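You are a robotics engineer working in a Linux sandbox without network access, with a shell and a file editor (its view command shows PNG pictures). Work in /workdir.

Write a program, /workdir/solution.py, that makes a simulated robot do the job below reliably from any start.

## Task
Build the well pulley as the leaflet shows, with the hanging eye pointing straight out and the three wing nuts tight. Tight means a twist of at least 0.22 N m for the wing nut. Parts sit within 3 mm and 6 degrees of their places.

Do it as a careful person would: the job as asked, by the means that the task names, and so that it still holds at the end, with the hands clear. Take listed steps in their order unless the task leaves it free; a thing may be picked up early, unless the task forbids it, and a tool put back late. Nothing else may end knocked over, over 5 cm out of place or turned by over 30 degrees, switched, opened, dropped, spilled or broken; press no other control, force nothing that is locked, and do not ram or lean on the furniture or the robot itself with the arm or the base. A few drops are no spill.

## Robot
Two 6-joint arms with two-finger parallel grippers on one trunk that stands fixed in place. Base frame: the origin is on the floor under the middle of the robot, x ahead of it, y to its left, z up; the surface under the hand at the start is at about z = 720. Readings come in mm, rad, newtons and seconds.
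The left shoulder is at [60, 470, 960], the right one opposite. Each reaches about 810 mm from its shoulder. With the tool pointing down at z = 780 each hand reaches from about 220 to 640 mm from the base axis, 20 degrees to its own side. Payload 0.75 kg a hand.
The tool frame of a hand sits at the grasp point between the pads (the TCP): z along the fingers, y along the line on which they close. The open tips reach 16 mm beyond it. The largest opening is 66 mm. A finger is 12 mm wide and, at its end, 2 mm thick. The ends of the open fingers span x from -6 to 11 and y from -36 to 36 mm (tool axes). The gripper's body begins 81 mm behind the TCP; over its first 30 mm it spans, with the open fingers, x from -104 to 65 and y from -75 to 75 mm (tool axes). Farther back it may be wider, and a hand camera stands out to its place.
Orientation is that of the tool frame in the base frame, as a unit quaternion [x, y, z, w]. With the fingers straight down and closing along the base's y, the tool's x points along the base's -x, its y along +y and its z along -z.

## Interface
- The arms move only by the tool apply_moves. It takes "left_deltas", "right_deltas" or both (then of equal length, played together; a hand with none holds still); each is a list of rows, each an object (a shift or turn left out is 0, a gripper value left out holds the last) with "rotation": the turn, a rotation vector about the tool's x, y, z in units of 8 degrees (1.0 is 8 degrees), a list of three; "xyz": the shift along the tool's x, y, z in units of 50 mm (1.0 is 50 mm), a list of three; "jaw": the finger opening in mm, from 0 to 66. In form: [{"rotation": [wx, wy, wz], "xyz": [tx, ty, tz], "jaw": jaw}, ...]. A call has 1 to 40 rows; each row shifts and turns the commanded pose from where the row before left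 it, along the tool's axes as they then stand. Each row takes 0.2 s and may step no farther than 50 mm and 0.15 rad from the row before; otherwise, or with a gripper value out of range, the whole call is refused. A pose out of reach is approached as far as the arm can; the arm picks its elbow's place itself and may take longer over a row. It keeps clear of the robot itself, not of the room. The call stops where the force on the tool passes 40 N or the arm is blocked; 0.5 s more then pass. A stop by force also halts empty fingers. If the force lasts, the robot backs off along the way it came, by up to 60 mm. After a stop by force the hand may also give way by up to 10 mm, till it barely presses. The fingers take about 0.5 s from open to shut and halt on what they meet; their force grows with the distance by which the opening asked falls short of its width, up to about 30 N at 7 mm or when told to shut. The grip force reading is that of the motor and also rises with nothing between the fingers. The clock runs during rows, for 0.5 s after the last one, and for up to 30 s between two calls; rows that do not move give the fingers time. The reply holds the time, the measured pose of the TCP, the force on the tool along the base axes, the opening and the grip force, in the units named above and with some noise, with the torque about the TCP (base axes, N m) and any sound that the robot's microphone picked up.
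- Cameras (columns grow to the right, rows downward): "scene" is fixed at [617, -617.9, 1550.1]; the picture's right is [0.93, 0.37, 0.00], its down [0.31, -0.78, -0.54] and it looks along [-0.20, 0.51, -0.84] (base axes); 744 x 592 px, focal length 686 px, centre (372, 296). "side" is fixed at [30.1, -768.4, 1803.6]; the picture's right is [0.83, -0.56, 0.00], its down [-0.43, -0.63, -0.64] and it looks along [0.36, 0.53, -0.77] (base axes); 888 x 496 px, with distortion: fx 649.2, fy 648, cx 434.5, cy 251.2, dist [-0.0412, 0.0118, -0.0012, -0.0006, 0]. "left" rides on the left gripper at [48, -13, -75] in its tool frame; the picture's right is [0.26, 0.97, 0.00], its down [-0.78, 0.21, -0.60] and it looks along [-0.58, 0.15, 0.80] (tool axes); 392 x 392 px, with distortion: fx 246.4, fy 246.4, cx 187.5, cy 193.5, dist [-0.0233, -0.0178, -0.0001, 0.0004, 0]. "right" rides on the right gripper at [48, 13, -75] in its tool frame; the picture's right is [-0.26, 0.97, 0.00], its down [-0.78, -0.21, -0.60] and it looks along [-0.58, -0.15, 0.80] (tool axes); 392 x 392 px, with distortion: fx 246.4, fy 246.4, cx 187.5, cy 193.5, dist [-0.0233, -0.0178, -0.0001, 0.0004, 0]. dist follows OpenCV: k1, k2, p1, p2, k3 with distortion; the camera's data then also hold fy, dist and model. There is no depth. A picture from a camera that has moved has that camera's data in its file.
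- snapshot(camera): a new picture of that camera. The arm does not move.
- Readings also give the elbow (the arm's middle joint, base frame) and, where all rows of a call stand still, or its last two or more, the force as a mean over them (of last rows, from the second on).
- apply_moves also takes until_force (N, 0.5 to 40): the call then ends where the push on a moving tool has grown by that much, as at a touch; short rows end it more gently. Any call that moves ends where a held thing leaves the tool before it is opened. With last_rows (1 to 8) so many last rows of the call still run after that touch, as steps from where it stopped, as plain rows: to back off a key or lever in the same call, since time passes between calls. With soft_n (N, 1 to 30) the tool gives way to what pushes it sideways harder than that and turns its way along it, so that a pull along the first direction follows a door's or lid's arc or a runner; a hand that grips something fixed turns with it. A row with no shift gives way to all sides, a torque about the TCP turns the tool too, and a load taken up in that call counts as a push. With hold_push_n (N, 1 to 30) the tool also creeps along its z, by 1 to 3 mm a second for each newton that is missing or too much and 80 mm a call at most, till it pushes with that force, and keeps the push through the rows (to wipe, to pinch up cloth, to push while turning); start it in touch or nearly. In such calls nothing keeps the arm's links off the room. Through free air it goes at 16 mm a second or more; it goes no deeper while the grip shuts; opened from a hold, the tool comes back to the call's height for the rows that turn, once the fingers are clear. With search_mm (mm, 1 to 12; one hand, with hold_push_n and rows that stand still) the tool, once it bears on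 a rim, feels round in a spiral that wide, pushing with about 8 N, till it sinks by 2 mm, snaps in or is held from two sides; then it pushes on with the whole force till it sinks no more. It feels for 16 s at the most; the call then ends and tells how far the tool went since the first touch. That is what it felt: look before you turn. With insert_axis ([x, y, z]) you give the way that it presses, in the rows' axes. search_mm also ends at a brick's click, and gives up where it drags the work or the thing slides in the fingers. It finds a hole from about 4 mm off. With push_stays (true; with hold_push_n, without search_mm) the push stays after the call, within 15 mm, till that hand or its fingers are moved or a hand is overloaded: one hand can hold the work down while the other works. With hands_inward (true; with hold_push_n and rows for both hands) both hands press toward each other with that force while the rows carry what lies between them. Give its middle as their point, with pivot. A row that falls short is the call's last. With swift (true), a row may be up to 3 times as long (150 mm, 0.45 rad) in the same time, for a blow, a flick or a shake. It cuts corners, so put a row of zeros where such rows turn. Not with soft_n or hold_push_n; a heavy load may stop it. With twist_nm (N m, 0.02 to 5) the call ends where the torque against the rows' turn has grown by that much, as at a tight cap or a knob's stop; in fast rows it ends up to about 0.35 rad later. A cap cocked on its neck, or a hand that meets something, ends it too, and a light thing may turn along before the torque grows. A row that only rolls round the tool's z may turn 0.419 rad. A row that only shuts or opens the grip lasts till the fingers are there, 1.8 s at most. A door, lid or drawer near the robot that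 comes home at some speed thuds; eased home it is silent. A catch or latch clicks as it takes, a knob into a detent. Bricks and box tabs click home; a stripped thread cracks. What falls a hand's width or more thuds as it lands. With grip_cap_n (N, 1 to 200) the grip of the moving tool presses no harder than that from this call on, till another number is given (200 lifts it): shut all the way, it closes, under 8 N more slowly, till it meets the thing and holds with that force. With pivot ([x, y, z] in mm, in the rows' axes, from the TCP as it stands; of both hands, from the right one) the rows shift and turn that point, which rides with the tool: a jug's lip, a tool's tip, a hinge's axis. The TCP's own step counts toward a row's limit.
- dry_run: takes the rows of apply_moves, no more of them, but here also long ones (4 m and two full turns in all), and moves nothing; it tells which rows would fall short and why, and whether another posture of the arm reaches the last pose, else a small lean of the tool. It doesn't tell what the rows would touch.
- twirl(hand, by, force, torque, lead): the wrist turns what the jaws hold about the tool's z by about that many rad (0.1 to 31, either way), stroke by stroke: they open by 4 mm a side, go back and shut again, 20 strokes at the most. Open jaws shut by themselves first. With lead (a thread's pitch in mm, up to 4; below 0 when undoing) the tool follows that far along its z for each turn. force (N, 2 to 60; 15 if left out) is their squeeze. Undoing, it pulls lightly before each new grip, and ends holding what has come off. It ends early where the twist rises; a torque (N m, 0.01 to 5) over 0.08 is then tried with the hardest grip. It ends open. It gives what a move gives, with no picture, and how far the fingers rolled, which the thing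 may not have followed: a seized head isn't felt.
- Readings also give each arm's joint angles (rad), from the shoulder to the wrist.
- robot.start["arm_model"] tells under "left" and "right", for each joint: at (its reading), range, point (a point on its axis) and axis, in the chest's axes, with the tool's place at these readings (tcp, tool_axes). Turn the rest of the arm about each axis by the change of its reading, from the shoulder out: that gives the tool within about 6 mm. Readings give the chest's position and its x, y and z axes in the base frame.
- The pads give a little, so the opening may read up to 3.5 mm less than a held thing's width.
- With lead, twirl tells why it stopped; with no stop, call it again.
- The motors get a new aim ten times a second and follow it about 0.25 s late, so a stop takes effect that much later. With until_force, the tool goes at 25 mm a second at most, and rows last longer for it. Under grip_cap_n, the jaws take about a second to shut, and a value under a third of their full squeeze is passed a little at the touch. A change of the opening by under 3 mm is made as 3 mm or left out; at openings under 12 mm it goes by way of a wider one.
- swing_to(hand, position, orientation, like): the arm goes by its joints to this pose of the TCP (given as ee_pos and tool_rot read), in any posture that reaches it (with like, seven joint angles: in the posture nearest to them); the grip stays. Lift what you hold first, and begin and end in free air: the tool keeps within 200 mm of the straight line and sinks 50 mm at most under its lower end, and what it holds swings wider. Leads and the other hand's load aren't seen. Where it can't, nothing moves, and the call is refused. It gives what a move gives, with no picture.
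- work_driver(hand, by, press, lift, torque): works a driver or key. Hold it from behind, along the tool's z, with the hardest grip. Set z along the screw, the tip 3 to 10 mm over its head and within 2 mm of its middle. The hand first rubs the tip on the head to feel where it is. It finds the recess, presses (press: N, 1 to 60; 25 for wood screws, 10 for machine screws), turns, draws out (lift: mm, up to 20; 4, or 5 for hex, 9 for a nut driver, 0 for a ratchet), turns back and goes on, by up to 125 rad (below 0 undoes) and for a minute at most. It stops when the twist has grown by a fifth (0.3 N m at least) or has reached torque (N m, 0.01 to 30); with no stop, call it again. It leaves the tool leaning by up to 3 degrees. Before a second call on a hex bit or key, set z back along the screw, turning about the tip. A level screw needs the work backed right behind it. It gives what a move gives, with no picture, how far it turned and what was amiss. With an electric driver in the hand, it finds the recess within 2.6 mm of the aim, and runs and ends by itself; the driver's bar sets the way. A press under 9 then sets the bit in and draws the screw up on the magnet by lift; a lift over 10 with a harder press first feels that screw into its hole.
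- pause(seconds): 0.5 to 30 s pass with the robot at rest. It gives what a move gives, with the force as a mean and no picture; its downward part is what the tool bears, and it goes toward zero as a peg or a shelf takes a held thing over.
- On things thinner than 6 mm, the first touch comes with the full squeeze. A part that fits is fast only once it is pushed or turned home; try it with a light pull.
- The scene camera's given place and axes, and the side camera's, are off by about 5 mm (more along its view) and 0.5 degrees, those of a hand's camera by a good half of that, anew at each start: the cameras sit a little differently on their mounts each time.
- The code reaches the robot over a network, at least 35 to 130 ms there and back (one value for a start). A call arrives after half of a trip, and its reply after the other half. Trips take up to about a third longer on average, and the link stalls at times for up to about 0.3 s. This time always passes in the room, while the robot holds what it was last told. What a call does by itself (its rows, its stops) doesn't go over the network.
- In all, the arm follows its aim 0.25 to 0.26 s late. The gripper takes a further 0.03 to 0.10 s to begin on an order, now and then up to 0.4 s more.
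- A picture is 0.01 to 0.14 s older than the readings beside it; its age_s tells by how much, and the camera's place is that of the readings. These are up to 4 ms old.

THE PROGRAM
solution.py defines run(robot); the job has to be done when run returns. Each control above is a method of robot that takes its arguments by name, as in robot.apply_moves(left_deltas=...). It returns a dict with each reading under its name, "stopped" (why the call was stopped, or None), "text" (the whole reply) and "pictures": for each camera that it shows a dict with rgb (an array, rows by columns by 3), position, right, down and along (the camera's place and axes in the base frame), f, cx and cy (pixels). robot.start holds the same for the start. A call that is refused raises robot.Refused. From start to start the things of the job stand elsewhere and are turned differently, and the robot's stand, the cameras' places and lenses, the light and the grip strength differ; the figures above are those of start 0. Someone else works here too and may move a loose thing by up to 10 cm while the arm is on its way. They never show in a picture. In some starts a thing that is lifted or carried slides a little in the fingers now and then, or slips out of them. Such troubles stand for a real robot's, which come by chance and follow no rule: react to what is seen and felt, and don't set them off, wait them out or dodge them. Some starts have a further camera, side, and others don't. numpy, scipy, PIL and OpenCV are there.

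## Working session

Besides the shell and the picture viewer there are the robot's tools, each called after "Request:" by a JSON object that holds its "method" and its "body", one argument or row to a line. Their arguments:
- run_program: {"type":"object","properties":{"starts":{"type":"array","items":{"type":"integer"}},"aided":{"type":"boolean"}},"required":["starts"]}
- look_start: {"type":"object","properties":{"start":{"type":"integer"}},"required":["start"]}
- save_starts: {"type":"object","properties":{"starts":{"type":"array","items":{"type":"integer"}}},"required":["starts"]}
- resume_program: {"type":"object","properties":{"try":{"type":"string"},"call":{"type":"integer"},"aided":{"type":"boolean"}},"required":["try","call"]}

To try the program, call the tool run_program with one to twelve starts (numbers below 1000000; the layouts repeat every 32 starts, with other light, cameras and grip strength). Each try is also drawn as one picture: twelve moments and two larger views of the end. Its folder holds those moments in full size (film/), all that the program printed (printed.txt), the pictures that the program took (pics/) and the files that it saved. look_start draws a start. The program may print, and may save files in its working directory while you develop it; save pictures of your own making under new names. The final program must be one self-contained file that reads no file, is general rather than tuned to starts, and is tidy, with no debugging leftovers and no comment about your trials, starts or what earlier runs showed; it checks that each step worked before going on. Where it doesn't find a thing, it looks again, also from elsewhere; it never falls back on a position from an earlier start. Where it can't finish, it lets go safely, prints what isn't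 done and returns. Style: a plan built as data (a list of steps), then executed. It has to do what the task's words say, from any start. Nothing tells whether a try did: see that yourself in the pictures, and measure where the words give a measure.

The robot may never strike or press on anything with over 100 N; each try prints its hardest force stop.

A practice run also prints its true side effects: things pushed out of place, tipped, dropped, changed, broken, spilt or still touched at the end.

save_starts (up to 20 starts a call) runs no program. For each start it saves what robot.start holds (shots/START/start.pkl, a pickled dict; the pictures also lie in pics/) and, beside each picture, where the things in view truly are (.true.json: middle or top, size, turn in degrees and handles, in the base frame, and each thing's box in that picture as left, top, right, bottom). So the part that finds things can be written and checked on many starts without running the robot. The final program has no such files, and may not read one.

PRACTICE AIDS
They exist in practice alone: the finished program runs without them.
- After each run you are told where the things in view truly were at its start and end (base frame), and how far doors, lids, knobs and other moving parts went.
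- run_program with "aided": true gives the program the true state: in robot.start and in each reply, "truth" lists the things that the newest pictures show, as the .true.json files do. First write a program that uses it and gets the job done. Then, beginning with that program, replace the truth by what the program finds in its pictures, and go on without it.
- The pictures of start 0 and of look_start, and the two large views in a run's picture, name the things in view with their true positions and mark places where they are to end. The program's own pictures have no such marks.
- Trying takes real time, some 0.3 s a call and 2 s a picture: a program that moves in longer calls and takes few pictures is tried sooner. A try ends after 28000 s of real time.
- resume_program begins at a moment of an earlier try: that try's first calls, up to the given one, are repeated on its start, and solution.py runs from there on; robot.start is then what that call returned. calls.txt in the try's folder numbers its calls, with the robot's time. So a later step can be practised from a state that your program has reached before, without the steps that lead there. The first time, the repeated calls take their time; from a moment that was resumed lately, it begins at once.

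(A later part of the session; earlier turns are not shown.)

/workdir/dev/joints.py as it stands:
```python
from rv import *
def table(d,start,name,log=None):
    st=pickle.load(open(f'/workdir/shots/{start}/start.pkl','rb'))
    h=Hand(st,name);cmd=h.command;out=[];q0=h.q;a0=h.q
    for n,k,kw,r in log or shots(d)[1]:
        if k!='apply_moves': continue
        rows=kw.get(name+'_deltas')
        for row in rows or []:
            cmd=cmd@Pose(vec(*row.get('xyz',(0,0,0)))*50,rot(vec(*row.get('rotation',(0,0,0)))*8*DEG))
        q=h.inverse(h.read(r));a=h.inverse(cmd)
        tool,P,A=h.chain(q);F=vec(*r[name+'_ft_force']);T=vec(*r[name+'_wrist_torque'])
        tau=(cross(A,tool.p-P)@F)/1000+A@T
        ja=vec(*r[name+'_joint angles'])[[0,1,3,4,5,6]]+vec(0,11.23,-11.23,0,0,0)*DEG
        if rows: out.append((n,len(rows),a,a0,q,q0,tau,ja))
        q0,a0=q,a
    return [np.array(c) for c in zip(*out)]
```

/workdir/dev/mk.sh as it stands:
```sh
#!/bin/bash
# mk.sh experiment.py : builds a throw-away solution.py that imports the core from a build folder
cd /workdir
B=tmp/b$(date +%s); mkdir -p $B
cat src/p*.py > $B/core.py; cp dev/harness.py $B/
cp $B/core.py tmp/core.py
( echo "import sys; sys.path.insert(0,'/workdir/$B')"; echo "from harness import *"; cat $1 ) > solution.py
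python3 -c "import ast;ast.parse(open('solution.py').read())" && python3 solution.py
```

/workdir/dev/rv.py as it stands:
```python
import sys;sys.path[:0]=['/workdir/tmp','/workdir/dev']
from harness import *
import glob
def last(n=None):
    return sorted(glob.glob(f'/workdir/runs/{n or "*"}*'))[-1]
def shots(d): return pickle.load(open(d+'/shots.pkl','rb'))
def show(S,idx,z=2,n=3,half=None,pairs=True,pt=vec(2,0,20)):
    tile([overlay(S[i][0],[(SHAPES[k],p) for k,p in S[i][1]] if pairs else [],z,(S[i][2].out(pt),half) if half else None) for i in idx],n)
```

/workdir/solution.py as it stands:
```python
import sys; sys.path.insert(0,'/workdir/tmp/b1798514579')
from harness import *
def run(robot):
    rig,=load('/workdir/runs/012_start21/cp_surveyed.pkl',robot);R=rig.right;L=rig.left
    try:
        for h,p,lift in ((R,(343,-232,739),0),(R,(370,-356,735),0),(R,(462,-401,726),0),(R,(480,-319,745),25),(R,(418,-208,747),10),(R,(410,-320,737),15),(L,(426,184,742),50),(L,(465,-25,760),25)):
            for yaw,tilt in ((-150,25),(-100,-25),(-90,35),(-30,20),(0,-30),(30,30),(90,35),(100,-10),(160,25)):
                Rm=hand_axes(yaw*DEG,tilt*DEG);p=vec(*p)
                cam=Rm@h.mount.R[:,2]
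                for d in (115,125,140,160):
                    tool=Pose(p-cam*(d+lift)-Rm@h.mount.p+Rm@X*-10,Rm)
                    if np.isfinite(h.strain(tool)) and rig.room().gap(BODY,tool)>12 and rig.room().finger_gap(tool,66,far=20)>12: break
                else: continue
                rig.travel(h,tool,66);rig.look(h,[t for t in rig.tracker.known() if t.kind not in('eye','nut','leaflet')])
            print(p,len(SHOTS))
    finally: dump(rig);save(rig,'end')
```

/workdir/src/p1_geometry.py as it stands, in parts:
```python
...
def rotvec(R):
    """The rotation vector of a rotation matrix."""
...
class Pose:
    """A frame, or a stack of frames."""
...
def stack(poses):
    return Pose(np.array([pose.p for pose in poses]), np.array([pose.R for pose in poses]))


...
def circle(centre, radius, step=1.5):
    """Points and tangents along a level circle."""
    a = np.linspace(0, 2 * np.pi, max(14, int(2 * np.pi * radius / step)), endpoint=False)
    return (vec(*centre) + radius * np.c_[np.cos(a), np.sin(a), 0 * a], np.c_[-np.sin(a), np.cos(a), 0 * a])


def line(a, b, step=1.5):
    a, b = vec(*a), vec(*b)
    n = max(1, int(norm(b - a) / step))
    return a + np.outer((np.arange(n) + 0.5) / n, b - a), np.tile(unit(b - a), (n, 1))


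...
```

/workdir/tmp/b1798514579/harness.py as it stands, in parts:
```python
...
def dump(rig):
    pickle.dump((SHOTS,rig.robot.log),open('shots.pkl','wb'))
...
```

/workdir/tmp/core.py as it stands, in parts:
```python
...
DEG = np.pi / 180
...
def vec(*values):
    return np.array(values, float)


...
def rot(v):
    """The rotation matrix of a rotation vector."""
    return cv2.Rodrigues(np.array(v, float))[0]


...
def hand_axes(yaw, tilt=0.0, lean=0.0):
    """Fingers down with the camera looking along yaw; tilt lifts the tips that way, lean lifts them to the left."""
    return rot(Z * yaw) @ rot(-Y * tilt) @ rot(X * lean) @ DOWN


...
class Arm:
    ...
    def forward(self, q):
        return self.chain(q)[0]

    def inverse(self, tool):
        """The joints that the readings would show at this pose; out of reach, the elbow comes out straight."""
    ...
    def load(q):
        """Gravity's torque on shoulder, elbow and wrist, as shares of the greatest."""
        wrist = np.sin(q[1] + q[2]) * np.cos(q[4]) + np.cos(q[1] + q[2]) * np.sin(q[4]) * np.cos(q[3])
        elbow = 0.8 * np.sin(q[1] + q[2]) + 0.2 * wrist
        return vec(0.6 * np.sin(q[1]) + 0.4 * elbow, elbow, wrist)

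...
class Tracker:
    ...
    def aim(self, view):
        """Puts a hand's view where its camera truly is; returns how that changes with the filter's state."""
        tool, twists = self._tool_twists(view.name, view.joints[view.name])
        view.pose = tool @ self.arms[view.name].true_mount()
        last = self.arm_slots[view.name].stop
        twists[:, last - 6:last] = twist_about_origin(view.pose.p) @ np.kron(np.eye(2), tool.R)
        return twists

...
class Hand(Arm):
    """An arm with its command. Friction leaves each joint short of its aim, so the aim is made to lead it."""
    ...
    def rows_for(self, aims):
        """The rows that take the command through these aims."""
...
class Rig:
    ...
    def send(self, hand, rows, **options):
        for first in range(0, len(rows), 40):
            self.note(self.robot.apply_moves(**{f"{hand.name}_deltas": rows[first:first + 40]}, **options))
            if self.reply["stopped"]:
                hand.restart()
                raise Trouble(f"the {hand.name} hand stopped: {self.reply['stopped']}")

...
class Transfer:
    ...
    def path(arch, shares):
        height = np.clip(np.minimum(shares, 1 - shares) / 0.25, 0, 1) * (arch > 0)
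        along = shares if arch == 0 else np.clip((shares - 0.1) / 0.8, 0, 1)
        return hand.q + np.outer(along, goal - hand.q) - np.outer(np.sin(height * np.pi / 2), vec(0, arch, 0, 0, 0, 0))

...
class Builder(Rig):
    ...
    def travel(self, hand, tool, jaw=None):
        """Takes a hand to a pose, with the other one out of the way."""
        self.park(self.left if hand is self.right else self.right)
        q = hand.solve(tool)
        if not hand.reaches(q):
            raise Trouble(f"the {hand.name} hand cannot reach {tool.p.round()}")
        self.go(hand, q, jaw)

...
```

View /workdir/tmp/a.png

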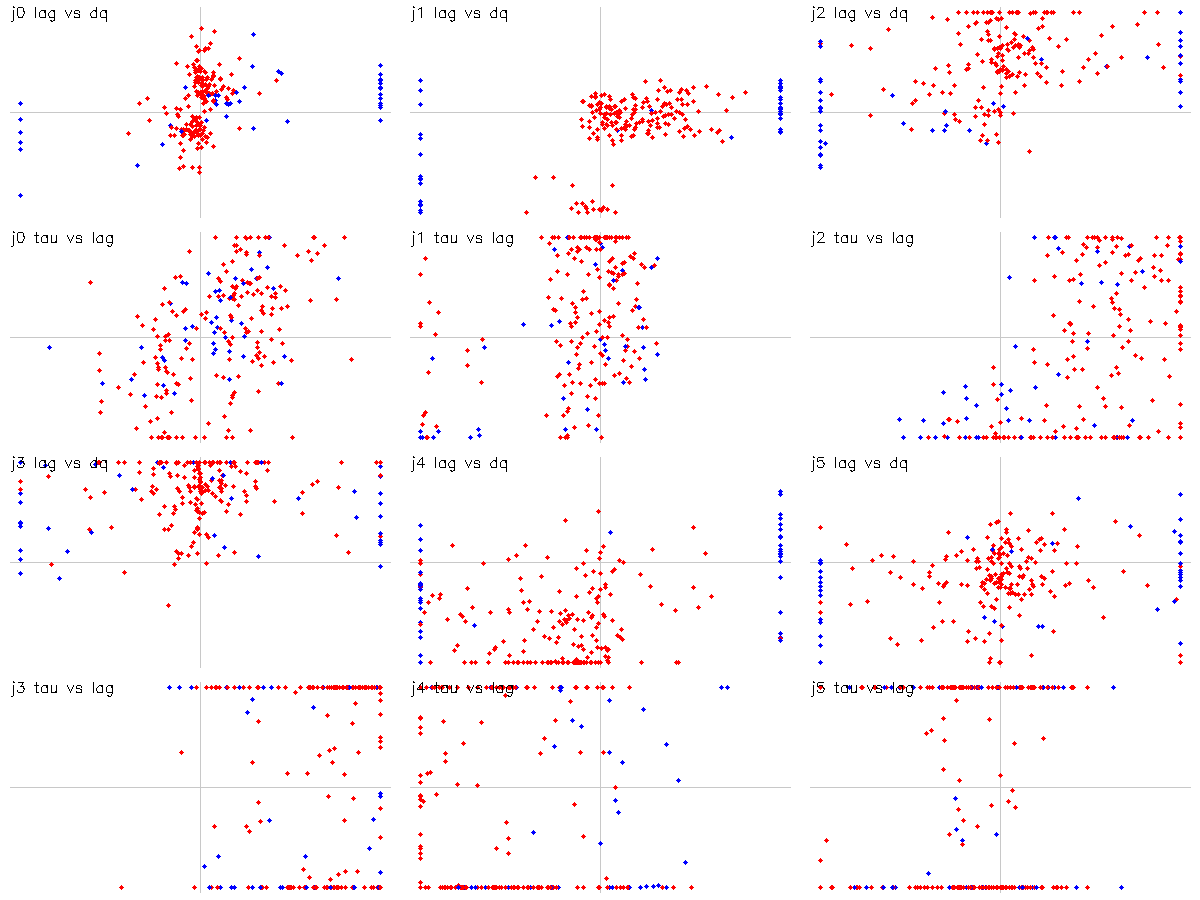

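```bash
cd /workdir; cat > tmp/x.py <<'E'
import sys;sys.path.insert(0,'dev')
from joints import *
np.set_printoptions(precision=2)
for name in ('right','left'):
    n,nr,a,a0,q,q0,tau,ja=table(last('012'),21,name)
    lag=(a-q)/DEG;da=(a-a0)/DEG;dq=(q-q0)/DEG
    small=(nr==2)
    for j in range(6):
        x=lag[:,j]-lag[:,j].mean()
        print(name,j,'sd %.2f'%x[small].std(),'acf',np.array([np.corrcoef(x[k:][small[k:]],x[:-k][small[k:]])[0,1] for k in (1,2,3,5,8)]))
    print(np.corrcoef((lag[1:]-lag[:-1])[small[1:]].T))
n,nr,a,a0,q,q0,tau,ja=table(last('012'),21,'right');lag=(a-q)/DEG;da=(a-a0)/DEG;dq=(q-q0)/DEG
for i in np.flatnonzero((n>205)&(n<256)): print(n[i],nr[i],'da',da[i],'dq',dq[i],'lag',lag[i])
E
python3 tmp/x.py
```

```text
right 0 sd 0.15 acf [0.61 0.29 0.28 0.2  0.13]
right 1 sd 0.78 acf [ 0.63  0.29  0.04  0.18 -0.16]
right 2 sd 0.46 acf [0.7  0.42 0.28 0.31 0.15]
right 3 sd 0.28 acf [0.64 0.34 0.34 0.36 0.3 ]
right 4 sd 0.36 acf [ 0.56  0.26  0.29  0.3  -0.02]
right 5 sd 0.28 acf [0.55 0.22 0.21 0.39 0.2 ]
[[ 1.    0.03  0.02 -0.47 -0.12  0.41]
 [ 0.03  1.   -0.14  0.02 -0.02  0.01]
 [ 0.02 -0.14  1.    0.05 -0.49  0.08]
 [-0.47  0.02  0.05  1.    0.12 -0.68]
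 [-0.12 -0.02 -0.49  0.12  1.   -0.18]
 [ 0.41  0.01  0.08 -0.68 -0.18  1.  ]]
left 0 sd 0.21 acf [ 0.9   0.3   0.07 -0.01  0.04]
left 1 sd 0.55 acf [ 0.63  0.3  -0.02 -0.02 -0.03]
left 2 sd 0.47 acf [ 0.63  0.21 -0.01  0.    0.25]
left 3 sd 0.45 acf [0.84 0.64 0.46 0.3  0.3 ]
left 4 sd 0.32 acf [ 0.52  0.04 -0.03 -0.01  0.08]
left 5 sd 0.47 acf [0.75 0.38 0.28 0.01 0.29]
[[ 1.    0.23  0.01 -0.13 -0.1   0.2 ]
 [ 0.23  1.   -0.34 -0.15  0.15  0.13]
 [ 0.01 -0.34  1.   -0.34 -0.6   0.25]
 [-0.13 -0.15 -0.34  1.    0.36 -0.66]
 [-0.1   0.15 -0.6   0.36  1.   -0.41]
 [ 0.2   0.13  0.25 -0.66 -0.41  1.  ]]
207 2 da [-0.4   0.28 -0.    0.47  0.31 -1.  ] dq [ 0.01  0.33 -0.1   0.   -0.01 -0.61] lag [-0.18  0.54 -0.28  0.64  0.41 -0.61]
208 2 da [-0.12  0.    0.82  0.33 -0.49 -0.36] dq [-0.34  0.2   0.05  0.76  0.   -1.24] lag [ 0.04  0.34  0.49  0.21 -0.09  0.27]
209 2 da [ 0.32 -2.34  0.17 -0.38 -0.1   0.71] dq [ 0.17 -0.36  0.34 -0.14 -0.08  0.77] lag [ 0.19 -1.65  0.32 -0.02 -0.11  0.21]
210 2 da [-0.24  2.67 -0.    0.5  -0.39 -0.72] dq [ 0.06  0.45  0.09  0.01 -0.51 -0.39] lag [-0.11  0.57  0.23  0.47  0.02 -0.12]
211 2 da [-0.05  0.55 -0.68  0.47 -0.27 -0.5 ] dq [-0.05  0.52 -0.11  0.03 -0.04  0.01] lag [-0.1   0.61 -0.34  0.92 -0.21 -0.63]
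212 2 da [-0.02  0.51 -0.04  0.72 -0.5  -0.82] dq [ 0.04  0.33 -0.01  0.15 -0.39 -0.06] lag [-0.15  0.78 -0.37  1.48 -0.32 -1.39]
213 2 da [-0.04  0.46 -0.04  0.75 -0.37 -0.94] dq [-0.05  0.59 -0.07  1.54 -0.82 -2.  ] lag [-0.14  0.65 -0.34  0.69  0.13 -0.32]
214 2 da [ 0.    0.44 -0.   -0.13 -0.   -0.  ] dq [-0.12  0.66 -0.23  0.01  0.13 -0.02] lag [-0.01  0.43 -0.11  0.55 -0.   -0.3 ]
216 2 da [0. 0. 0. 0. 0. 0.] dq [-0.08  0.05 -0.08 -0.06  0.07 -0.08] lag [ 0.07  0.38 -0.03  0.61 -0.07 -0.22]
217 12 da [ 0.06 -8.41 -0.57 -4.96  5.63  6.28] dq [ 0.09 -6.23 -0.37 -4.63  5.45  6.15] lag [ 0.04 -1.79 -0.22  0.28  0.1  -0.1 ]
219 30 da [ 24.85  31.03 -60.98 -31.03  12.45  83.45] dq [ 24.81  29.74 -61.98 -31.3   13.15  83.2 ] lag [ 0.07 -0.5   0.78  0.55 -0.6   0.15]
221 4 da [-0.27  0.15  2.64  0.74 -3.02  0.  ] dq [-0.1   0.1   1.77  0.17 -2.55  0.07] lag [-0.1  -0.46  1.65  1.12 -1.08  0.09]
223 2 da [ 0.    0.06  0.65  0.34 -0.69 -0.49] dq [-0.01  0.19  1.11  0.32 -1.26 -0.03] lag [-0.09 -0.58  1.2   1.14 -0.5  -0.38]
224 2 da [ 0.24 -0.   -1.16  0.06  0.96 -0.13] dq [ 0.01 -0.04 -0.72  0.32  1.06 -0.31] lag [ 0.14 -0.54  0.76  0.88 -0.61 -0.2 ]
225 2 da [ 0.    0.    0.79 -0.32 -0.62 -0.  ] dq [ 0.01  0.05 -0.07 -0.23 -0.18  0.06] lag [ 0.13 -0.6   1.62  0.79 -1.06 -0.25]
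226 2 da [ 0.03  0.    0.23  0.   -0.28  0.  ] dq [-0.07  0.12  0.1   0.26 -0.13 -0.3 ] lag [ 0.23 -0.71  1.74  0.53 -1.2   0.04]
227 2 da [ 0.05 -0.    0.25 -0.01 -0.39  0.35] dq [ 0.11 -0.06  0.26 -0.16 -0.45  0.22] lag [ 0.17 -0.66  1.73  0.68 -1.13  0.18]
228 2 da [-0.24  0.31  0.14 -0.   -0.3   0.  ] dq [ 0.02  0.09  0.44 -0.09 -0.52  0.37] lag [-0.09 -0.44  1.43  0.77 -0.91 -0.19]
229 2 da [ 0.03  0.13 -0.6   0.   -0.   -0.32] dq [-0.02  0.14  0.13 -0.07 -0.13  0.01] lag [-0.05 -0.45  0.7   0.84 -0.78 -0.51]
230 2 da [-0.01  0.25 -0.11  0.3  -0.45 -0.22] dq [-0.02  0.36 -0.22  0.1  -0.02 -0.17] lag [-0.04 -0.56  0.81  1.05 -1.21 -0.55]
231 2 da [-0.    0.21  0.    0.06 -0.28 -0.14] dq [-0.06  0.29 -0.29  0.31 -0.4  -0.71] lag [ 0.03 -0.64  1.11  0.8  -1.08  0.01]
232 2 da [ 0.23  0.    0.6  -0.43  0.42  0.62] dq [ 0.13 -0.01  0.41 -0.56 -0.18  0.82] lag [ 0.13 -0.63  1.3   0.93 -0.48 -0.19]
234 2 da [-0.31  0.37 -0.43  0.44 -1.21 -0.  ] dq [-0.2   0.14  0.16  0.77 -0.75 -0.24] lag [ 0.02 -0.39  0.71  0.6  -0.94  0.05]
235 2 da [ 0.21  0.26 -0.   -0.18 -0.23 -0.  ] dq [-0.02  0.47 -0.23  0.02 -0.23 -0.04] lag [ 0.26 -0.6   0.94  0.4  -0.94  0.09]
236 2 da [ 0.02  0.15  0.75 -0.06 -0.26 -0.05] dq [ 0.18 -0.06  0.88 -0.57 -0.93  0.28] lag [ 0.09 -0.39  0.81  0.91 -0.27 -0.23]
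237 2 da [-0.26  0.46 -0.91  0.34  0.36 -0.43] dq [-0.08  0.38 -0.47  0.32  0.28 -0.34] lag [-0.09 -0.31  0.37  0.92 -0.19 -0.32]
238 2 da [ 0.    0.25 -0.   -0.28 -0.52  0.  ] dq [-0.04  0.68 -0.62  0.03  0.05  0.11] lag [-0.05 -0.74  0.99  0.62 -0.76 -0.43]
239 2 da [ 0.24  0.    0.71 -0.15 -0.54 -0.  ] dq [ 0.09  0.08  0.29 -0.45 -0.46 -0.11] lag [ 0.1  -0.82  1.42  0.92 -0.85 -0.32]
240 2 da [-0.26  0.35  0.25  0.47 -0.32  0.  ] dq [-0.03 -0.1   1.    0.38 -1.15 -0.07] lag [-0.12 -0.37  0.66  1.   -0.01 -0.25]
241 2 da [-0.    0.46 -0.95 -0.29  0.41 -0.  ] dq [-0.02  0.11 -0.26  0.07  0.29 -0.08] lag [-0.11 -0.01 -0.03  0.65  0.1  -0.17]
242 2 da [-0.03  0.16 -0.   -0.   -0.51  0.  ] dq [-0.03  0.65 -0.83 -0.03  0.42 -0.  ] lag [-0.1  -0.5   0.8   0.68 -0.83 -0.17]
243 2 da [ 0.24  0.2   0.65 -0.   -0.18 -0.  ] dq [ 0.05  0.12  0.05 -0.12 -0.14 -0.06] lag [ 0.08 -0.42  1.39  0.8  -0.87 -0.11]
244 2 da [-0.    0.24 -0.31  0.    0.2   0.3 ] dq [ 0.03  0.16 -0.15 -0.19  0.04  0.2 ] lag [ 0.05 -0.33  1.22  0.99 -0.71 -0.  ]
245 2 da [-0.2   0.13  0.3   0.25 -0.56  0.  ] dq [-0.04  0.15  0.26  0.07 -0.58  0.11] lag [-0.11 -0.35  1.26  1.17 -0.69 -0.11]
246 2 da [-0.    0.18 -0.07  0.03 -0.09 -0.  ] dq [ 0.01  0.09 -0.05 -0.   -0.05  0.01] lag [-0.11 -0.26  1.23  1.2  -0.73 -0.12]
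247 2 da [-0.    0.23 -0.   -0.01 -0.23 -0.  ] dq [-0.05  0.22 -0.04  0.19 -0.1   0.  ] lag [-0.06 -0.25  1.27  1.   -0.85 -0.12]
248 2 da [ 0.22  0.07  0.03  0.   -0.11  0.  ] dq [ 0.01  0.27 -0.09  0.06 -0.07 -0.03] lag [ 0.14 -0.46  1.4   0.95 -0.89 -0.1 ]
249 2 da [-0.01  0.17  0.01  0.   -0.18 -0.5 ] dq [-0.01  0.26 -0.18  0.22  0.05 -0.66] lag [ 0.15 -0.55  1.59  0.72 -1.12  0.06]
250 2 da [ 0.01  0.16 -0.02 -0.19 -0.13  0.3 ] dq [ 0.01  0.02  0.07 -0.06 -0.09  0.2 ] lag [ 0.14 -0.41  1.5   0.59 -1.17  0.16]
251 2 da [ 0.    0.23 -0.01  0.02 -0.22 -0.02] dq [ 0.05 -0.03  0.56 -0.34 -0.98  0.57] lag [ 0.09 -0.15  0.92  0.95 -0.41 -0.44]
252 2 da [-0.    0.1   0.    0.18 -0.09 -0.24] dq [ 0.03  0.28 -0.14  0.11  0.13 -0.55] lag [ 0.06 -0.33  1.06  1.02 -0.62 -0.13]
253 2 da [-0.26  0.03 -0.02  0.21 -0.03 -0.  ] dq [-0.09  0.04 -0.05  0.36  0.05 -0.13] lag [-0.11 -0.34  1.09  0.87 -0.7   0.  ]
254 2 da [ 0.26  0.17 -0.04 -0.38 -0.13  0.21] dq [ 0.06  0.14  0.04 -0.42 -0.23  0.39] lag [ 0.09 -0.31  1.02  0.91 -0.6  -0.17]
255 2 da [0. 0. 0. 0. 0. 0.] dq [-0.    0.01  0.09  0.31 -0.17 -0.18] lag [ 0.09 -0.32  0.93  0.6  -0.43  0.01]
```

```bash
cd /workdir; cat > exp/e7.py <<'E'
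def run(robot):
    rig,=load('/workdir/runs/012_start21/cp_surveyed.pkl',robot);R=rig.right;L=rig.left
    out=[]
    try:
        rig.travel(R,Pose(vec(440,-100,850),hand_axes(40*DEG,5*DEG)),30)
        for j,d,n in ((5,.1,22),(5,-.1,12),(4,.1,22),(4,-.1,12),(3,.1,22),(0,.03,22),(2,.1,22),(1,.1,22),(4,.002,12)):
            for i in range(n):
                rig.send(R,R.rows_for([R.aim+np.eye(6)[j]*d*DEG])+[{}])
                out.append((R.aim.copy(),R.q.copy(),vec(*rig.reply['right_joint angles'])[[0,1,3,4,5,6]]))
    finally: pickle.dump(out,open('ramp.pkl','wb'))
E
dev/mk.sh exp/e7.py
```

```text
(no output)
```

Request:
{"method": "resume_program", "body": {
  "try": "012_start21",
  "call": 22
}}

```text
start 21: the program ran to its end; ended at 214 s after 169 calls; force stops 0; side effects: none; picture: runs/014_start21/film.png
truly, at the start (base frame, mm): studded strap middle [465.0, -25.0, 753.0], turned -90.0 degrees; nylon washer middle [410.0, -290.0, 739.0], turned -90.0 degrees; nylon washer middle [410.0, -348.0, 739.0], turned -90.0 degrees; brass bush middle [504.0, -192.0, 733.0], turned 145.0 degrees; pulley wheel middle [426.0, 184.0, 742.0], turned 115.0 degrees; spacer sleeve middle [418.0, -208.0, 747.0], turned 124.0 degrees; hanging eye middle [480.0, -319.0, 745.0], turned -90.0 degrees; drilled strap middle [430.0, 329.0, 739.0], turned 0.0 degrees; wing nut middle [343.0, -232.0, 739.0], turned -90.0 degrees; wing nut middle [370.0, -356.0, 735.0], turned 85.0 degrees; wing nut middle [462.0, -401.0, 726.0], turned 44.0 degrees; rubber work mat middle [465.0, -25.0, 722.0], turned -90.0 degrees; wheel board middle [430.0, 259.0, 729.0], turned -90.0 degrees; small parts board middle [415.0, -290.0, 732.0], turned -90.0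 degrees; leaflet middle [650.0, -10.0, 853.0], turned -90.0 degrees; blue t-shirt middle [463.0, -656.0, 765.0], its own corners (two of the hem, then the upper outer ends) [[563.0, -700.0, 722.0], [530.0, -681.0, 721.0], [560.0, -616.0, 750.0], [560.0, -631.0, 724.0]], the middle of its top edge [405.0, -634.0, 798.0], 12% lying open
truly, at the end (base frame, mm): studded strap middle [465.0, -25.0, 753.0], turned -90.0 degrees; nylon washer middle [410.0, -290.0, 739.0], turned -90.0 degrees; nylon washer middle [410.0, -348.0, 739.0], turned -90.0 degrees; brass bush middle [504.0, -192.0, 733.0], turned 145.0 degrees; pulley wheel middle [426.0, 184.0, 742.0], turned 115.0 degrees; spacer sleeve middle [418.0, -208.0, 747.0], turned 124.0 degrees; hanging eye middle [480.0, -319.0, 745.0], turned -90.0 degrees; drilled strap middle [430.0, 329.0, 739.0], turned 0.0 degrees; wing nut middle [343.0, -232.0, 739.0], turned -90.0 degrees; wing nut middle [370.0, -356.0, 735.0], turned 85.0 degrees; wing nut middle [462.0, -401.0, 726.0], turned 44.0 degrees; rubber work mat middle [465.0, -25.0, 722.0], turned -90.0 degrees; small parts board middle [415.0, -290.0, 732.0], turned -90.0 degrees; leaflet middle [650.0, -10.0, 853.0], turned -90.0 degrees; wheel board middle [430.0, 259.0, 729.0], turned -90.0 degrees; low wooden stool middle [613.0, 600.0, 790.0], turned -93.0 degrees
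```

```bash
cd /workdir; cat > dev/ramp.py <<'E'
from rv import *
def plot(a,q,lim=1.2,f='/workdir/tmp/a.png'):
    n=len(a);W=np.full((960,1200,3),255,np.uint8)
    for j in range(6):
        ys=np.r_[a[:,j]-a[0,j],q[:,j]-q[0,j]]/DEG;lo,hi=ys.min(),ys.max();s=140/max(hi-lo,1)
        cv2.putText(W,f'j{j} {hi-lo:.1f}',(2,160*j+14),0,.5,(0,0,0));cv2.line(W,(0,160*j),(1200,160*j),(180,180,180))
        for k,c in ((0,(0,0,255)),(1,(255,0,0))):
            pts=np.c_[np.linspace(10,1190,n),160*j+150-(ys[k*n:k*n+n]-lo)*s].astype(np.int32)
            cv2.polylines(W,[pts],False,c)
            for p in pts: cv2.circle(W,tuple(p),1+k,c,-1)
    cv2.imwrite(f,W)
E
cat > tmp/x.py <<'E'
import sys;sys.path.insert(0,'dev')
from ramp import *
a,q,ja=map(np.array,zip(*pickle.load(open(last()+'/ramp.pkl','rb'))));print(q[0]/DEG);plot(a,q)
E
python3 tmp/x.py
```

```text
[45.6 49.5 61.9 -2.7 61.5  5.1]
```

View /workdir/tmp/a.png

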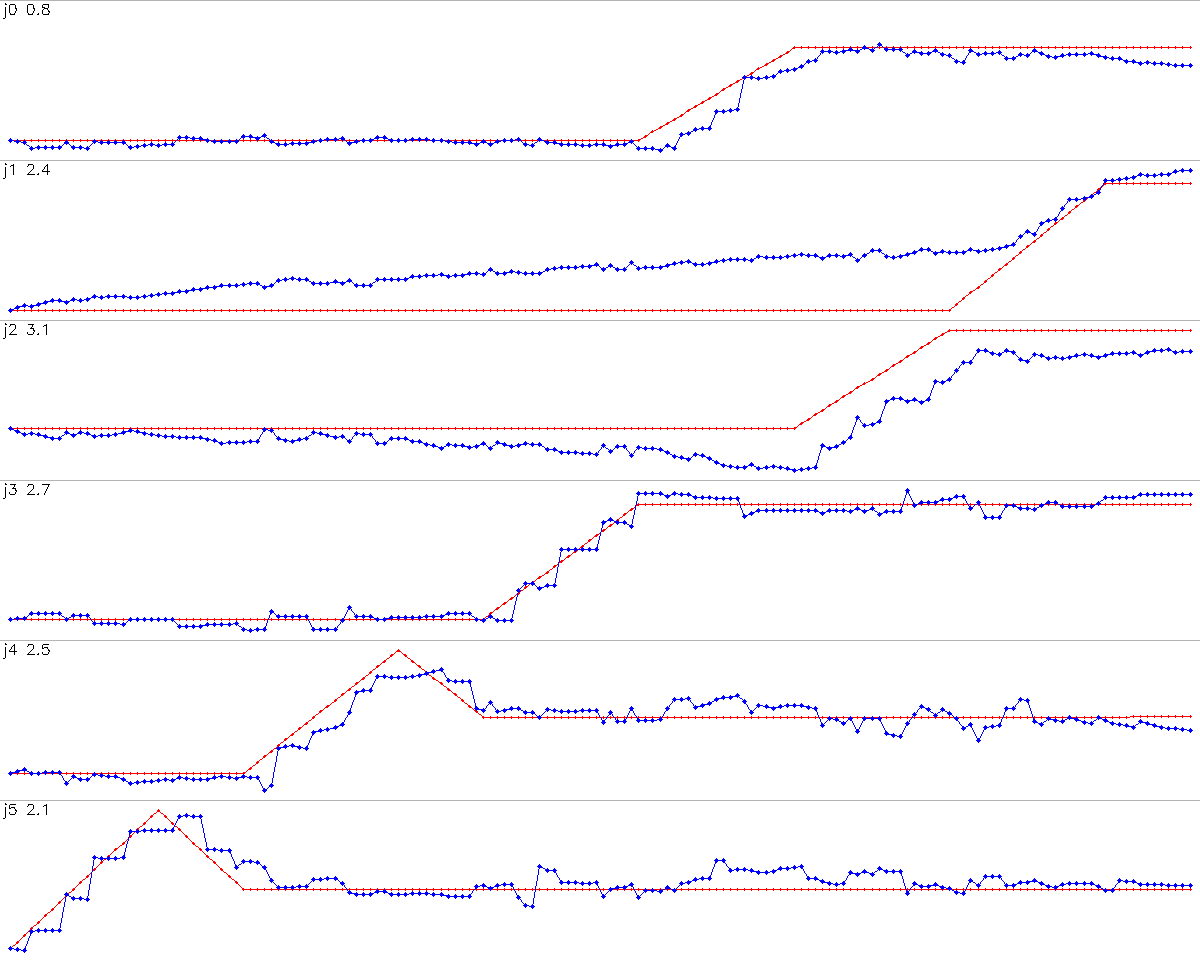

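```bash
cd /workdir; cat > tmp/x.py <<'E'
import sys;sys.path.insert(0,'dev')
from ramp import *
from scipy.spatial.transform import Rotation as Ro
np.set_printoptions(precision=2)
a,q,ja=map(np.array,zip(*pickle.load(open(last()+'/ramp.pkl','rb'))))
h=Hand(pickle.load(open('shots/21/start.pkl','rb')),'right')
for i in list(range(1,50))+list(range(68,90)):
    d=(ja[i]-ja[i-1])/DEG
    if np.abs(d).max()>.05: 
        t=h.forward(q[i]);t0=h.forward(q[i-1])
        print(i,'aim',(a[i]-a[0])[3:]/DEG,'dja',d,'dp',t.p-t0.p,'dr',rotvec(t0.R.T@t.R)/DEG)
E
python3 tmp/x.py
```

```text
2 aim [0.  0.  0.2] dja [ 0.    0.   -0.11  0.    0.    0.  ] dp [ 0.2  0.1 -0. ] dr [-0. -0.  0.]
3 aim [0.  0.  0.3] dja [ 0.    0.11  0.   -0.11  0.    0.4 ] dp [ 0.1 -0.   0. ] dr [-0.08 -0.04  0.37]
6 aim [0.  0.  0.6] dja [ 0.    0.   -0.11  0.   -0.11  0.  ] dp [ 0.1  0.1 -0.1] dr [-0. -0. -0.]
8 aim [0.  0.  0.8] dja [0.   0.   0.11 0.   0.   0.52] dp [-0.  -0.  -0.2] dr [ 0.07 -0.1   0.47]
9 aim [0.  0.  0.9] dja [0.   0.11 0.   0.   0.   0.  ] dp [ 0.  -0.2 -0.2] dr [-0.04  0.11  0.  ]
12 aim [0.  0.  1.2] dja [ 0.    0.    0.    0.   -0.06  0.4 ] dp [ 0.  -0.  -0.1] dr [0.14 0.05 0.5 ]
15 aim [0.  0.  1.5] dja [0.   0.   0.   0.   0.   0.11] dp [ 0.  -0.  -0.1] dr [ 0. -0. -0.]
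16 aim [0.  0.  1.6] dja [ 0.    0.    0.   -0.11  0.    0.  ] dp [-0.1 -0.1 -0.2] dr [-0. -0.  0.]
17 aim [0.  0.  1.7] dja [0.   0.   0.   0.   0.   0.57] dp [ 0.1 -0.   0. ] dr [-0.08 -0.04  0.48]
19 aim [0.  0.  1.9] dja [0.   0.11 0.   0.   0.   0.  ] dp [0.  0.1 0. ] dr [-0.  0. -0.]
20 aim [0. 0. 2.] dja [ 0.    0.   -0.11  0.    0.    0.  ] dp [0.  0.1 0. ] dr [-0.  0. -0.]
22 aim [0. 0. 2.] dja [0.   0.   0.   0.   0.06 0.  ] dp [0.  0.1 0. ] dr [ 0. -0. -0.]
25 aim [0.  0.  1.7] dja [ 0.    0.    0.    0.   -0.06  0.  ] dp [-0.  -0.  -0.1] dr [0. 0. 0.]
28 aim [0.  0.  1.4] dja [ 0.   0.   0.   0.   0.  -0.4] dp [0.1 0.1 0. ] dr [-0.03 -0.   -0.47]
29 aim [0.  0.  1.3] dja [0.   0.06 0.   0.   0.   0.  ] dp [0.1 0.  0.1] dr [ 0. -0. -0.]
30 aim [0.  0.  1.2] dja [ 0.    0.   -0.06  0.    0.    0.  ] dp [0.1 0.1 0. ] dr [0. 0. 0.]
31 aim [0.  0.  1.1] dja [0.   0.   0.   0.   0.06 0.  ] dp [ 0.  -0.  -0.1] dr [-0. -0.  0.]
32 aim [0. 0. 1.] dja [ 0.   0.   0.   0.   0.  -0.4] dp [ 0.   0.  -0.1] dr [-0.02 -0.01 -0.25]
33 aim [0.  0.  0.9] dja [ 0.    0.    0.06  0.   -0.06  0.  ] dp [-0.1 -0.1 -0.1] dr [ 0.11  0.04 -0.01]
36 aim [0.  0.3 0.9] dja [ 0.    0.    0.11  0.   -0.11  0.  ] dp [-0.6 -0.3 -0.8] dr [-0.01  0.   -0.11]
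37 aim [0.  0.4 0.9] dja [ 0.    0.    0.11  0.29  0.11 -0.17] dp [-0.7  0.3 -0.3] dr [-0.29  0.14  0.02]
38 aim [0.  0.5 0.9] dja [ 0.    0.   -0.11 -0.06  0.46  0.  ] dp [-0.6 -1.5 -0.1] dr [ 0.16  0.55 -0.13]
40 aim [0.  0.7 0.9] dja [ 0.    0.    0.   -0.11  0.    0.  ] dp [-0.   0.1  0. ] dr [0. 0. 0.]
41 aim [0.  0.8 0.9] dja [0.   0.11 0.   0.   0.   0.  ] dp [-0.1 -0.1 -0.1] dr [-0. -0.  0.]
43 aim [0.  1.  0.9] dja [ 0.    0.    0.   -0.11  0.4   0.  ] dp [-0.7 -1.6 -0.1] dr [ 0.24  0.33 -0.02]
44 aim [0.  1.1 0.9] dja [ 0.    0.   -0.11  0.    0.11  0.  ] dp [0.  0.1 0.1] dr [-0. -0. -0.]
46 aim [0.  1.3 0.9] dja [ 0.    0.    0.   -0.11  0.    0.  ] dp [ 0.1  0.1 -0. ] dr [ 0. -0. -0.]
47 aim [0.  1.4 0.9] dja [ 0.    0.    0.    0.23  0.11 -0.11] dp [-0.6  0.2  0.1] dr [-0.15  0.07  0.01]
48 aim [0.  1.5 0.9] dja [ 0.    0.    0.    0.17  0.11 -0.11] dp [-0.5  0.1  0. ] dr [-0.19  0.17  0.01]
49 aim [0.  1.6 0.9] dja [ 0.    0.   -0.06 -0.17  0.57  0.  ] dp [-1.1 -1.8 -0.2] dr [ 0.2   0.44 -0.12]
70 aim [0.3 1.  0.9] dja [0.   0.11 0.   0.   0.   0.  ] dp [0.  0.1 0.1] dr [-0.  0. -0.]
72 aim [0.5 1.  0.9] dja [ 0.    0.    0.    0.57  0.   -0.23] dp [-1.4  1.2 -0. ] dr [-0.51  0.06  0.06]
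73 aim [0.6 1.  0.9] dja [ 0.    0.   -0.11  0.    0.    0.  ] dp [0.  0.1 0. ] dr [-0.11 -0.05 -0.03]
75 aim [0.8 1.  0.9] dja [ 0.    0.    0.    0.11 -0.06  0.4 ] dp [0.1 0.3 0. ] dr [ 0.07 -0.1   0.51]
78 aim [1.1 1.  0.9] dja [ 0.    0.    0.11  0.63  0.   -0.11] dp [-1.2  1.6 -0. ] dr [-0.61  0.02  0.14]
80 aim [1.3 1.  0.9] dja [ 0.    0.   -0.11  0.    0.    0.  ] dp [0. 0. 0.] dr [0. 0. 0.]
84 aim [1.7 1.  0.9] dja [ 0.    0.    0.    0.46  0.   -0.17] dp [-1.3  1.  -0.2] dr [-0.47 -0.05  0.02]
85 aim [1.8 1.  0.9] dja [0.   0.   0.   0.11 0.   0.  ] dp [0. 0. 0.] dr [-0.03  0.11  0.15]
86 aim [1.9 1.  0.9] dja [ 0.    0.    0.    0.    0.   -0.11] dp [ 0.1 -0.  -0. ] dr [ 0.04 -0.11 -0.  ]
87 aim [2.  1.  0.9] dja [0.   0.   0.   0.   0.   0.11] dp [0. 0. 0.] dr [0. 0. 0.]
89 aim [2.2 1.  0.9] dja [-0.11  0.    0.    0.52  0.   -0.11] dp [-1.1  1.1  0.1] dr [-0.57 -0.09  0.14]
```

```bash
cd /workdir; cat > tmp/x.py <<'E'
import sys;sys.path.insert(0,'dev')
from joints import *
from scipy.spatial.transform import Rotation as Ro
np.set_printoptions(precision=2)
n,nr,a,a0,q,q0,tau,ja=table(last('012'),21,'right')
h=Hand(pickle.load(open('shots/21/start.pkl','rb')),'right')
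C=stack([h.forward(x) for x in a]);ro=Ro.from_matrix(C.R)
lag=(a-ja)/DEG
from scipy.ndimage import median_filter
res=lag-median_filter(lag,(21,1))
Q=ro.as_quat();Q*=np.sign(Q[:,1:2])
U={**{f'p{i}':(C.p[:,i],.3,8) for i in range(3)},**{f'j{i}':(a[:,i]/DEG,.15,2) for i in range(6)},**{f'quat{i}':(Q[:,i],.0015,.02) for i in range(4)},
 **{f'{s}{i}':(ro.as_euler(s,True)[:,i],.15,2) for s in ('xyz','XYZ','zyx','yxz') for i in range(3)},**{f'rv{i}':(ro.as_rotvec()[:,i],.003,.03) for i in range(3)},**{f'R{i}{k}':(C.R[:,i,k],.003,.03) for i in range(3) for k in range(3)}}
out=[]
for k,(u,lo,hi) in U.items():
    f=np.arange(1/hi,1/lo,.15/np.ptp(u));E=np.exp(2j*np.pi*np.outer(f,u))
    for j in (0,3,4,5):
        r=np.clip(res[:,j]/res[:,j].std(),-2,2);r-=r.mean();P=np.abs(E@r)/np.sqrt((r*r).sum());i=P.argmax();out.append((round(P[i],1),k,j,round(1/f[i],5)))
for o in sorted(out)[::-1][:12]: print(o)
print(len(a))
E
python3 tmp/x.py
```

```text
(np.float64(5.9), 'j0', 0, np.float64(0.63107))
(np.float64(4.3), 'zyx0', 0, np.float64(0.50566))
(np.float64(4.3), 'XYZ2', 0, np.float64(0.50566))
(np.float64(4.3), 'R10', 5, np.float64(0.01334))
(np.float64(4.1), 'quat0', 0, np.float64(0.00362))
(np.float64(4.1), 'p1', 0, np.float64(4.71446))
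(np.float64(4.1), 'R01', 5, np.float64(0.00322))
(np.float64(3.8), 'yxz0', 5, np.float64(1.21307))
(np.float64(3.7), 'j5', 5, np.float64(0.75933))
(np.float64(3.7), 'R01', 0, np.float64(0.00335))
(np.float64(3.6), 'yxz2', 0, np.float64(0.43601))
(np.float64(3.6), 'j5', 0, np.float64(0.15659))
229
```

```bash
cd /workdir; cat > exp/e7.py <<'E'
def run(robot):
    rig,=load('/workdir/runs/012_start21/cp_surveyed.pkl',robot);R=rig.right;L=rig.left
    out=[]
    try:
        rig.travel(R,Pose(vec(440,-100,850),hand_axes(40*DEG,5*DEG)),30)
        seq=[(5,.05)]*24+[(5,-.05)]*24+[(5,d) for d in (.3,.3,.3,.3,.6,.6,.6,.6,.75,.75,.75,.75,1.2,1.2,1.2,1.2,-1.3,-1.3,-1.3,-1.3,-.7,-.7,-.7,-.7,-.7,-.7,2.1,-2,2.1,-2,2.1,-2,2.1,-2,2.1,-2,2.1,-2)]+[(0,.2)]*40+[(2,.2)]*30
        for j,d in seq:
            v=np.eye(6)[j]*d;R.command=R.command@Pose(v[:3],rot(v[3:]*DEG));R.aim=R.inverse(R.command)
            rig.send(R,[dict(xyz=(v[:3]/50).tolist(),rotation=(v[3:]/8).tolist()),{}])
            out.append((R.aim.copy(),R.q.copy(),vec(*rig.reply['right_joint angles'])[[0,1,3,4,5,6]]))
        print(rig.reply['text'])
    finally: pickle.dump(out,open('ramp.pkl','wb'))
E
dev/mk.sh exp/e7.py
```

```text
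(no output)
```

Request:
{"method": "resume_program", "body": {
  "try": "012_start21",
  "call": 22
}}

```text
start 21: the program ran to its end; ended at 202 s after 157 calls; force stops 0; side effects: none; picture: runs/015_start21/film.png
truly, at the start (base frame, mm): studded strap middle [465.0, -25.0, 753.0], turned -90.0 degrees; nylon washer middle [410.0, -290.0, 739.0], turned -90.0 degrees; nylon washer middle [410.0, -348.0, 739.0], turned -90.0 degrees; brass bush middle [504.0, -192.0, 733.0], turned 145.0 degrees; pulley wheel middle [426.0, 184.0, 742.0], turned 115.0 degrees; spacer sleeve middle [418.0, -208.0, 747.0], turned 124.0 degrees; hanging eye middle [480.0, -319.0, 745.0], turned -90.0 degrees; drilled strap middle [430.0, 329.0, 739.0], turned 0.0 degrees; wing nut middle [343.0, -232.0, 739.0], turned -90.0 degrees; wing nut middle [370.0, -356.0, 735.0], turned 85.0 degrees; wing nut middle [462.0, -401.0, 726.0], turned 44.0 degrees; rubber work mat middle [465.0, -25.0, 722.0], turned -90.0 degrees; wheel board middle [430.0, 259.0, 729.0], turned -90.0 degrees; small parts board middle [415.0, -290.0, 732.0], turned -90.0 degrees; leaflet middle [650.0, -10.0, 853.0], turned -90.0 degrees; blue t-shirt middle [463.0, -656.0, 765.0], its own corners (two of the hem, then the upper outer ends) [[563.0, -700.0, 722.0], [530.0, -681.0, 721.0], [560.0, -616.0, 750.0], [560.0, -631.0, 724.0]], the middle of its top edge [405.0, -634.0, 798.0], 12% lying open
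truly, at the end (base frame, mm): studded strap middle [465.0, -25.0, 753.0], turned -90.0 degrees; nylon washer middle [410.0, -290.0, 739.0], turned -90.0 degrees; nylon washer middle [410.0, -348.0, 739.0], turned -90.0 degrees; brass bush middle [504.0, -192.0, 733.0], turned 145.0 degrees; pulley wheel middle [426.0, 184.0, 742.0], turned 115.0 degrees; spacer sleeve middle [418.0, -208.0, 747.0], turned 124.0 degrees; hanging eye middle [480.0, -319.0, 745.0], turned -90.0 degrees; drilled strap middle [430.0, 329.0, 739.0], turned 0.0 degrees; wing nut middle [343.0, -232.0, 739.0], turned -90.0 degrees; wing nut middle [370.0, -356.0, 735.0], turned 85.0 degrees; wing nut middle [462.0, -401.0, 726.0], turned 44.0 degrees; rubber work mat middle [465.0, -25.0, 722.0], turned -90.0 degrees; small parts board middle [415.0, -290.0, 732.0], turned -90.0 degrees; leaflet middle [650.0, -10.0, 853.0], turned -90.0 degrees; wheel board middle [430.0, 259.0, 729.0], turned -90.0 degrees; low wooden stool middle [613.0, 600.0, 790.0], turned -93.0 degrees
time: 202.2
left_ee_pos: [276.9, 416.6, 1005.1]
left_tool_rot: [0.119, 0.992, -0.008, 0.026]
left_ft_force: [-0.2, -0.1, -0.3]
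left_wrist_torque: [0.0, 0.0, -0.02]
left_grip_width: 50.1
left_finger_force: 0.1
left_joint angles: [0.232, -0.471, 0.0, 2.208, 0.009, 1.351, -0.009]
left_elbow: [-21.0, 489.0, 1253.9]
right_ee_pos: [435.2, -98.0, 837.7]
right_tool_rot: [-0.335, 0.94, 0.006, 0.06]
right_ft_force: [0.4, 1.0, 0.8]
right_wrist_torque: [-0.11, 0.13, 0.0]
right_grip_width: 30.0
right_finger_force: 0.0
right_joint angles: [0.796, 0.667, 0.0, 1.326, -0.047, 1.037, 0.134]
right_elbow: [222.0, -303.9, 1158.9]
right joints allow a turn about the tool's z of: [2.793, -3.142]
chest position: [-0.0, -0.0, 960.0]
chest axes: [[1.0, 0.0, 0.0], [0.0, 1.0, 0.0], [0.0, 0.0, 1.0]]
```

```bash
cd /workdir; cat > tmp/x.py <<'E'
import sys;sys.path.insert(0,'dev')
from ramp import *
np.set_printoptions(precision=2)
a,q,ja=map(np.array,zip(*pickle.load(open(last()+'/ramp.pkl','rb'))));m=(q+ja)/2
print('cmd',(a[:86,5]-a[0,5])/DEG);print('got',(m[:86,5]-m[0,5])/DEG);print('lag',(a[48:86,5]-m[48:86,5]-a[0,5]+m[0,5])/DEG)
plot(a[86:],m[86:])
E
python3 tmp/x.py
```

```text
cmd [ 0.    0.05  0.1   0.15  0.2   0.25  0.3   0.35  0.4   0.45  0.5   0.55  0.6   0.65  0.7   0.75  0.8   0.85  0.9   0.95  1.    1.05  1.1   1.15  1.1   1.05  1.    0.95  0.9   0.85  0.8   0.75  0.7
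  0.65  0.6   0.55  0.5   0.45  0.4   0.35  0.3   0.25  0.2   0.15  0.1   0.05 -0.   -0.05  0.25  0.55  0.85  1.15  1.75  2.35  2.95  3.55  4.3   5.05  5.8   6.55  7.75  8.95 10.15 11.35 10.05  8.75
  7.45  6.15  5.45  4.75  4.05  3.35  2.65  1.95  4.05  2.05  4.15  2.15  4.25  2.25  4.35  2.35  4.45  2.45  4.55  2.55]
got [ 0.    0.45  0.44  0.44  0.45  0.44  0.45  0.44  0.56  0.9   0.9   0.9   0.9   0.9   0.89  0.9   0.9   0.9   0.95  1.32  1.34  1.34  1.34  1.45  1.44  1.44  1.45  1.44  1.44  1.44  1.44  1.44  1.1
  1.11  1.11  1.11  1.11  1.1   1.12  1.07  1.07  0.65  0.65  0.64  0.64  0.64  0.64  0.64  0.64  1.06  1.06  1.57  1.87  2.7   2.93  3.77  4.49  5.45  5.9   6.8   7.98  8.91 10.52 11.59 10.6   9.35
  7.69  6.76  5.51  5.01  5.02  4.13  3.04  2.59  4.17  2.54  4.29  2.48  4.43  2.59  4.41  2.9   4.61  3.03  4.92  2.71]
lag [-0.39 -0.51 -0.21 -0.42 -0.12 -0.35  0.02 -0.22 -0.19 -0.4  -0.1  -0.25 -0.23  0.04 -0.37 -0.24 -0.55 -0.6  -0.24 -0.61 -0.06 -0.26 -0.97 -0.78 -0.39 -0.64 -0.12 -0.49 -0.14 -0.33 -0.18 -0.34 -0.06
 -0.55 -0.16 -0.58 -0.37 -0.16]
```

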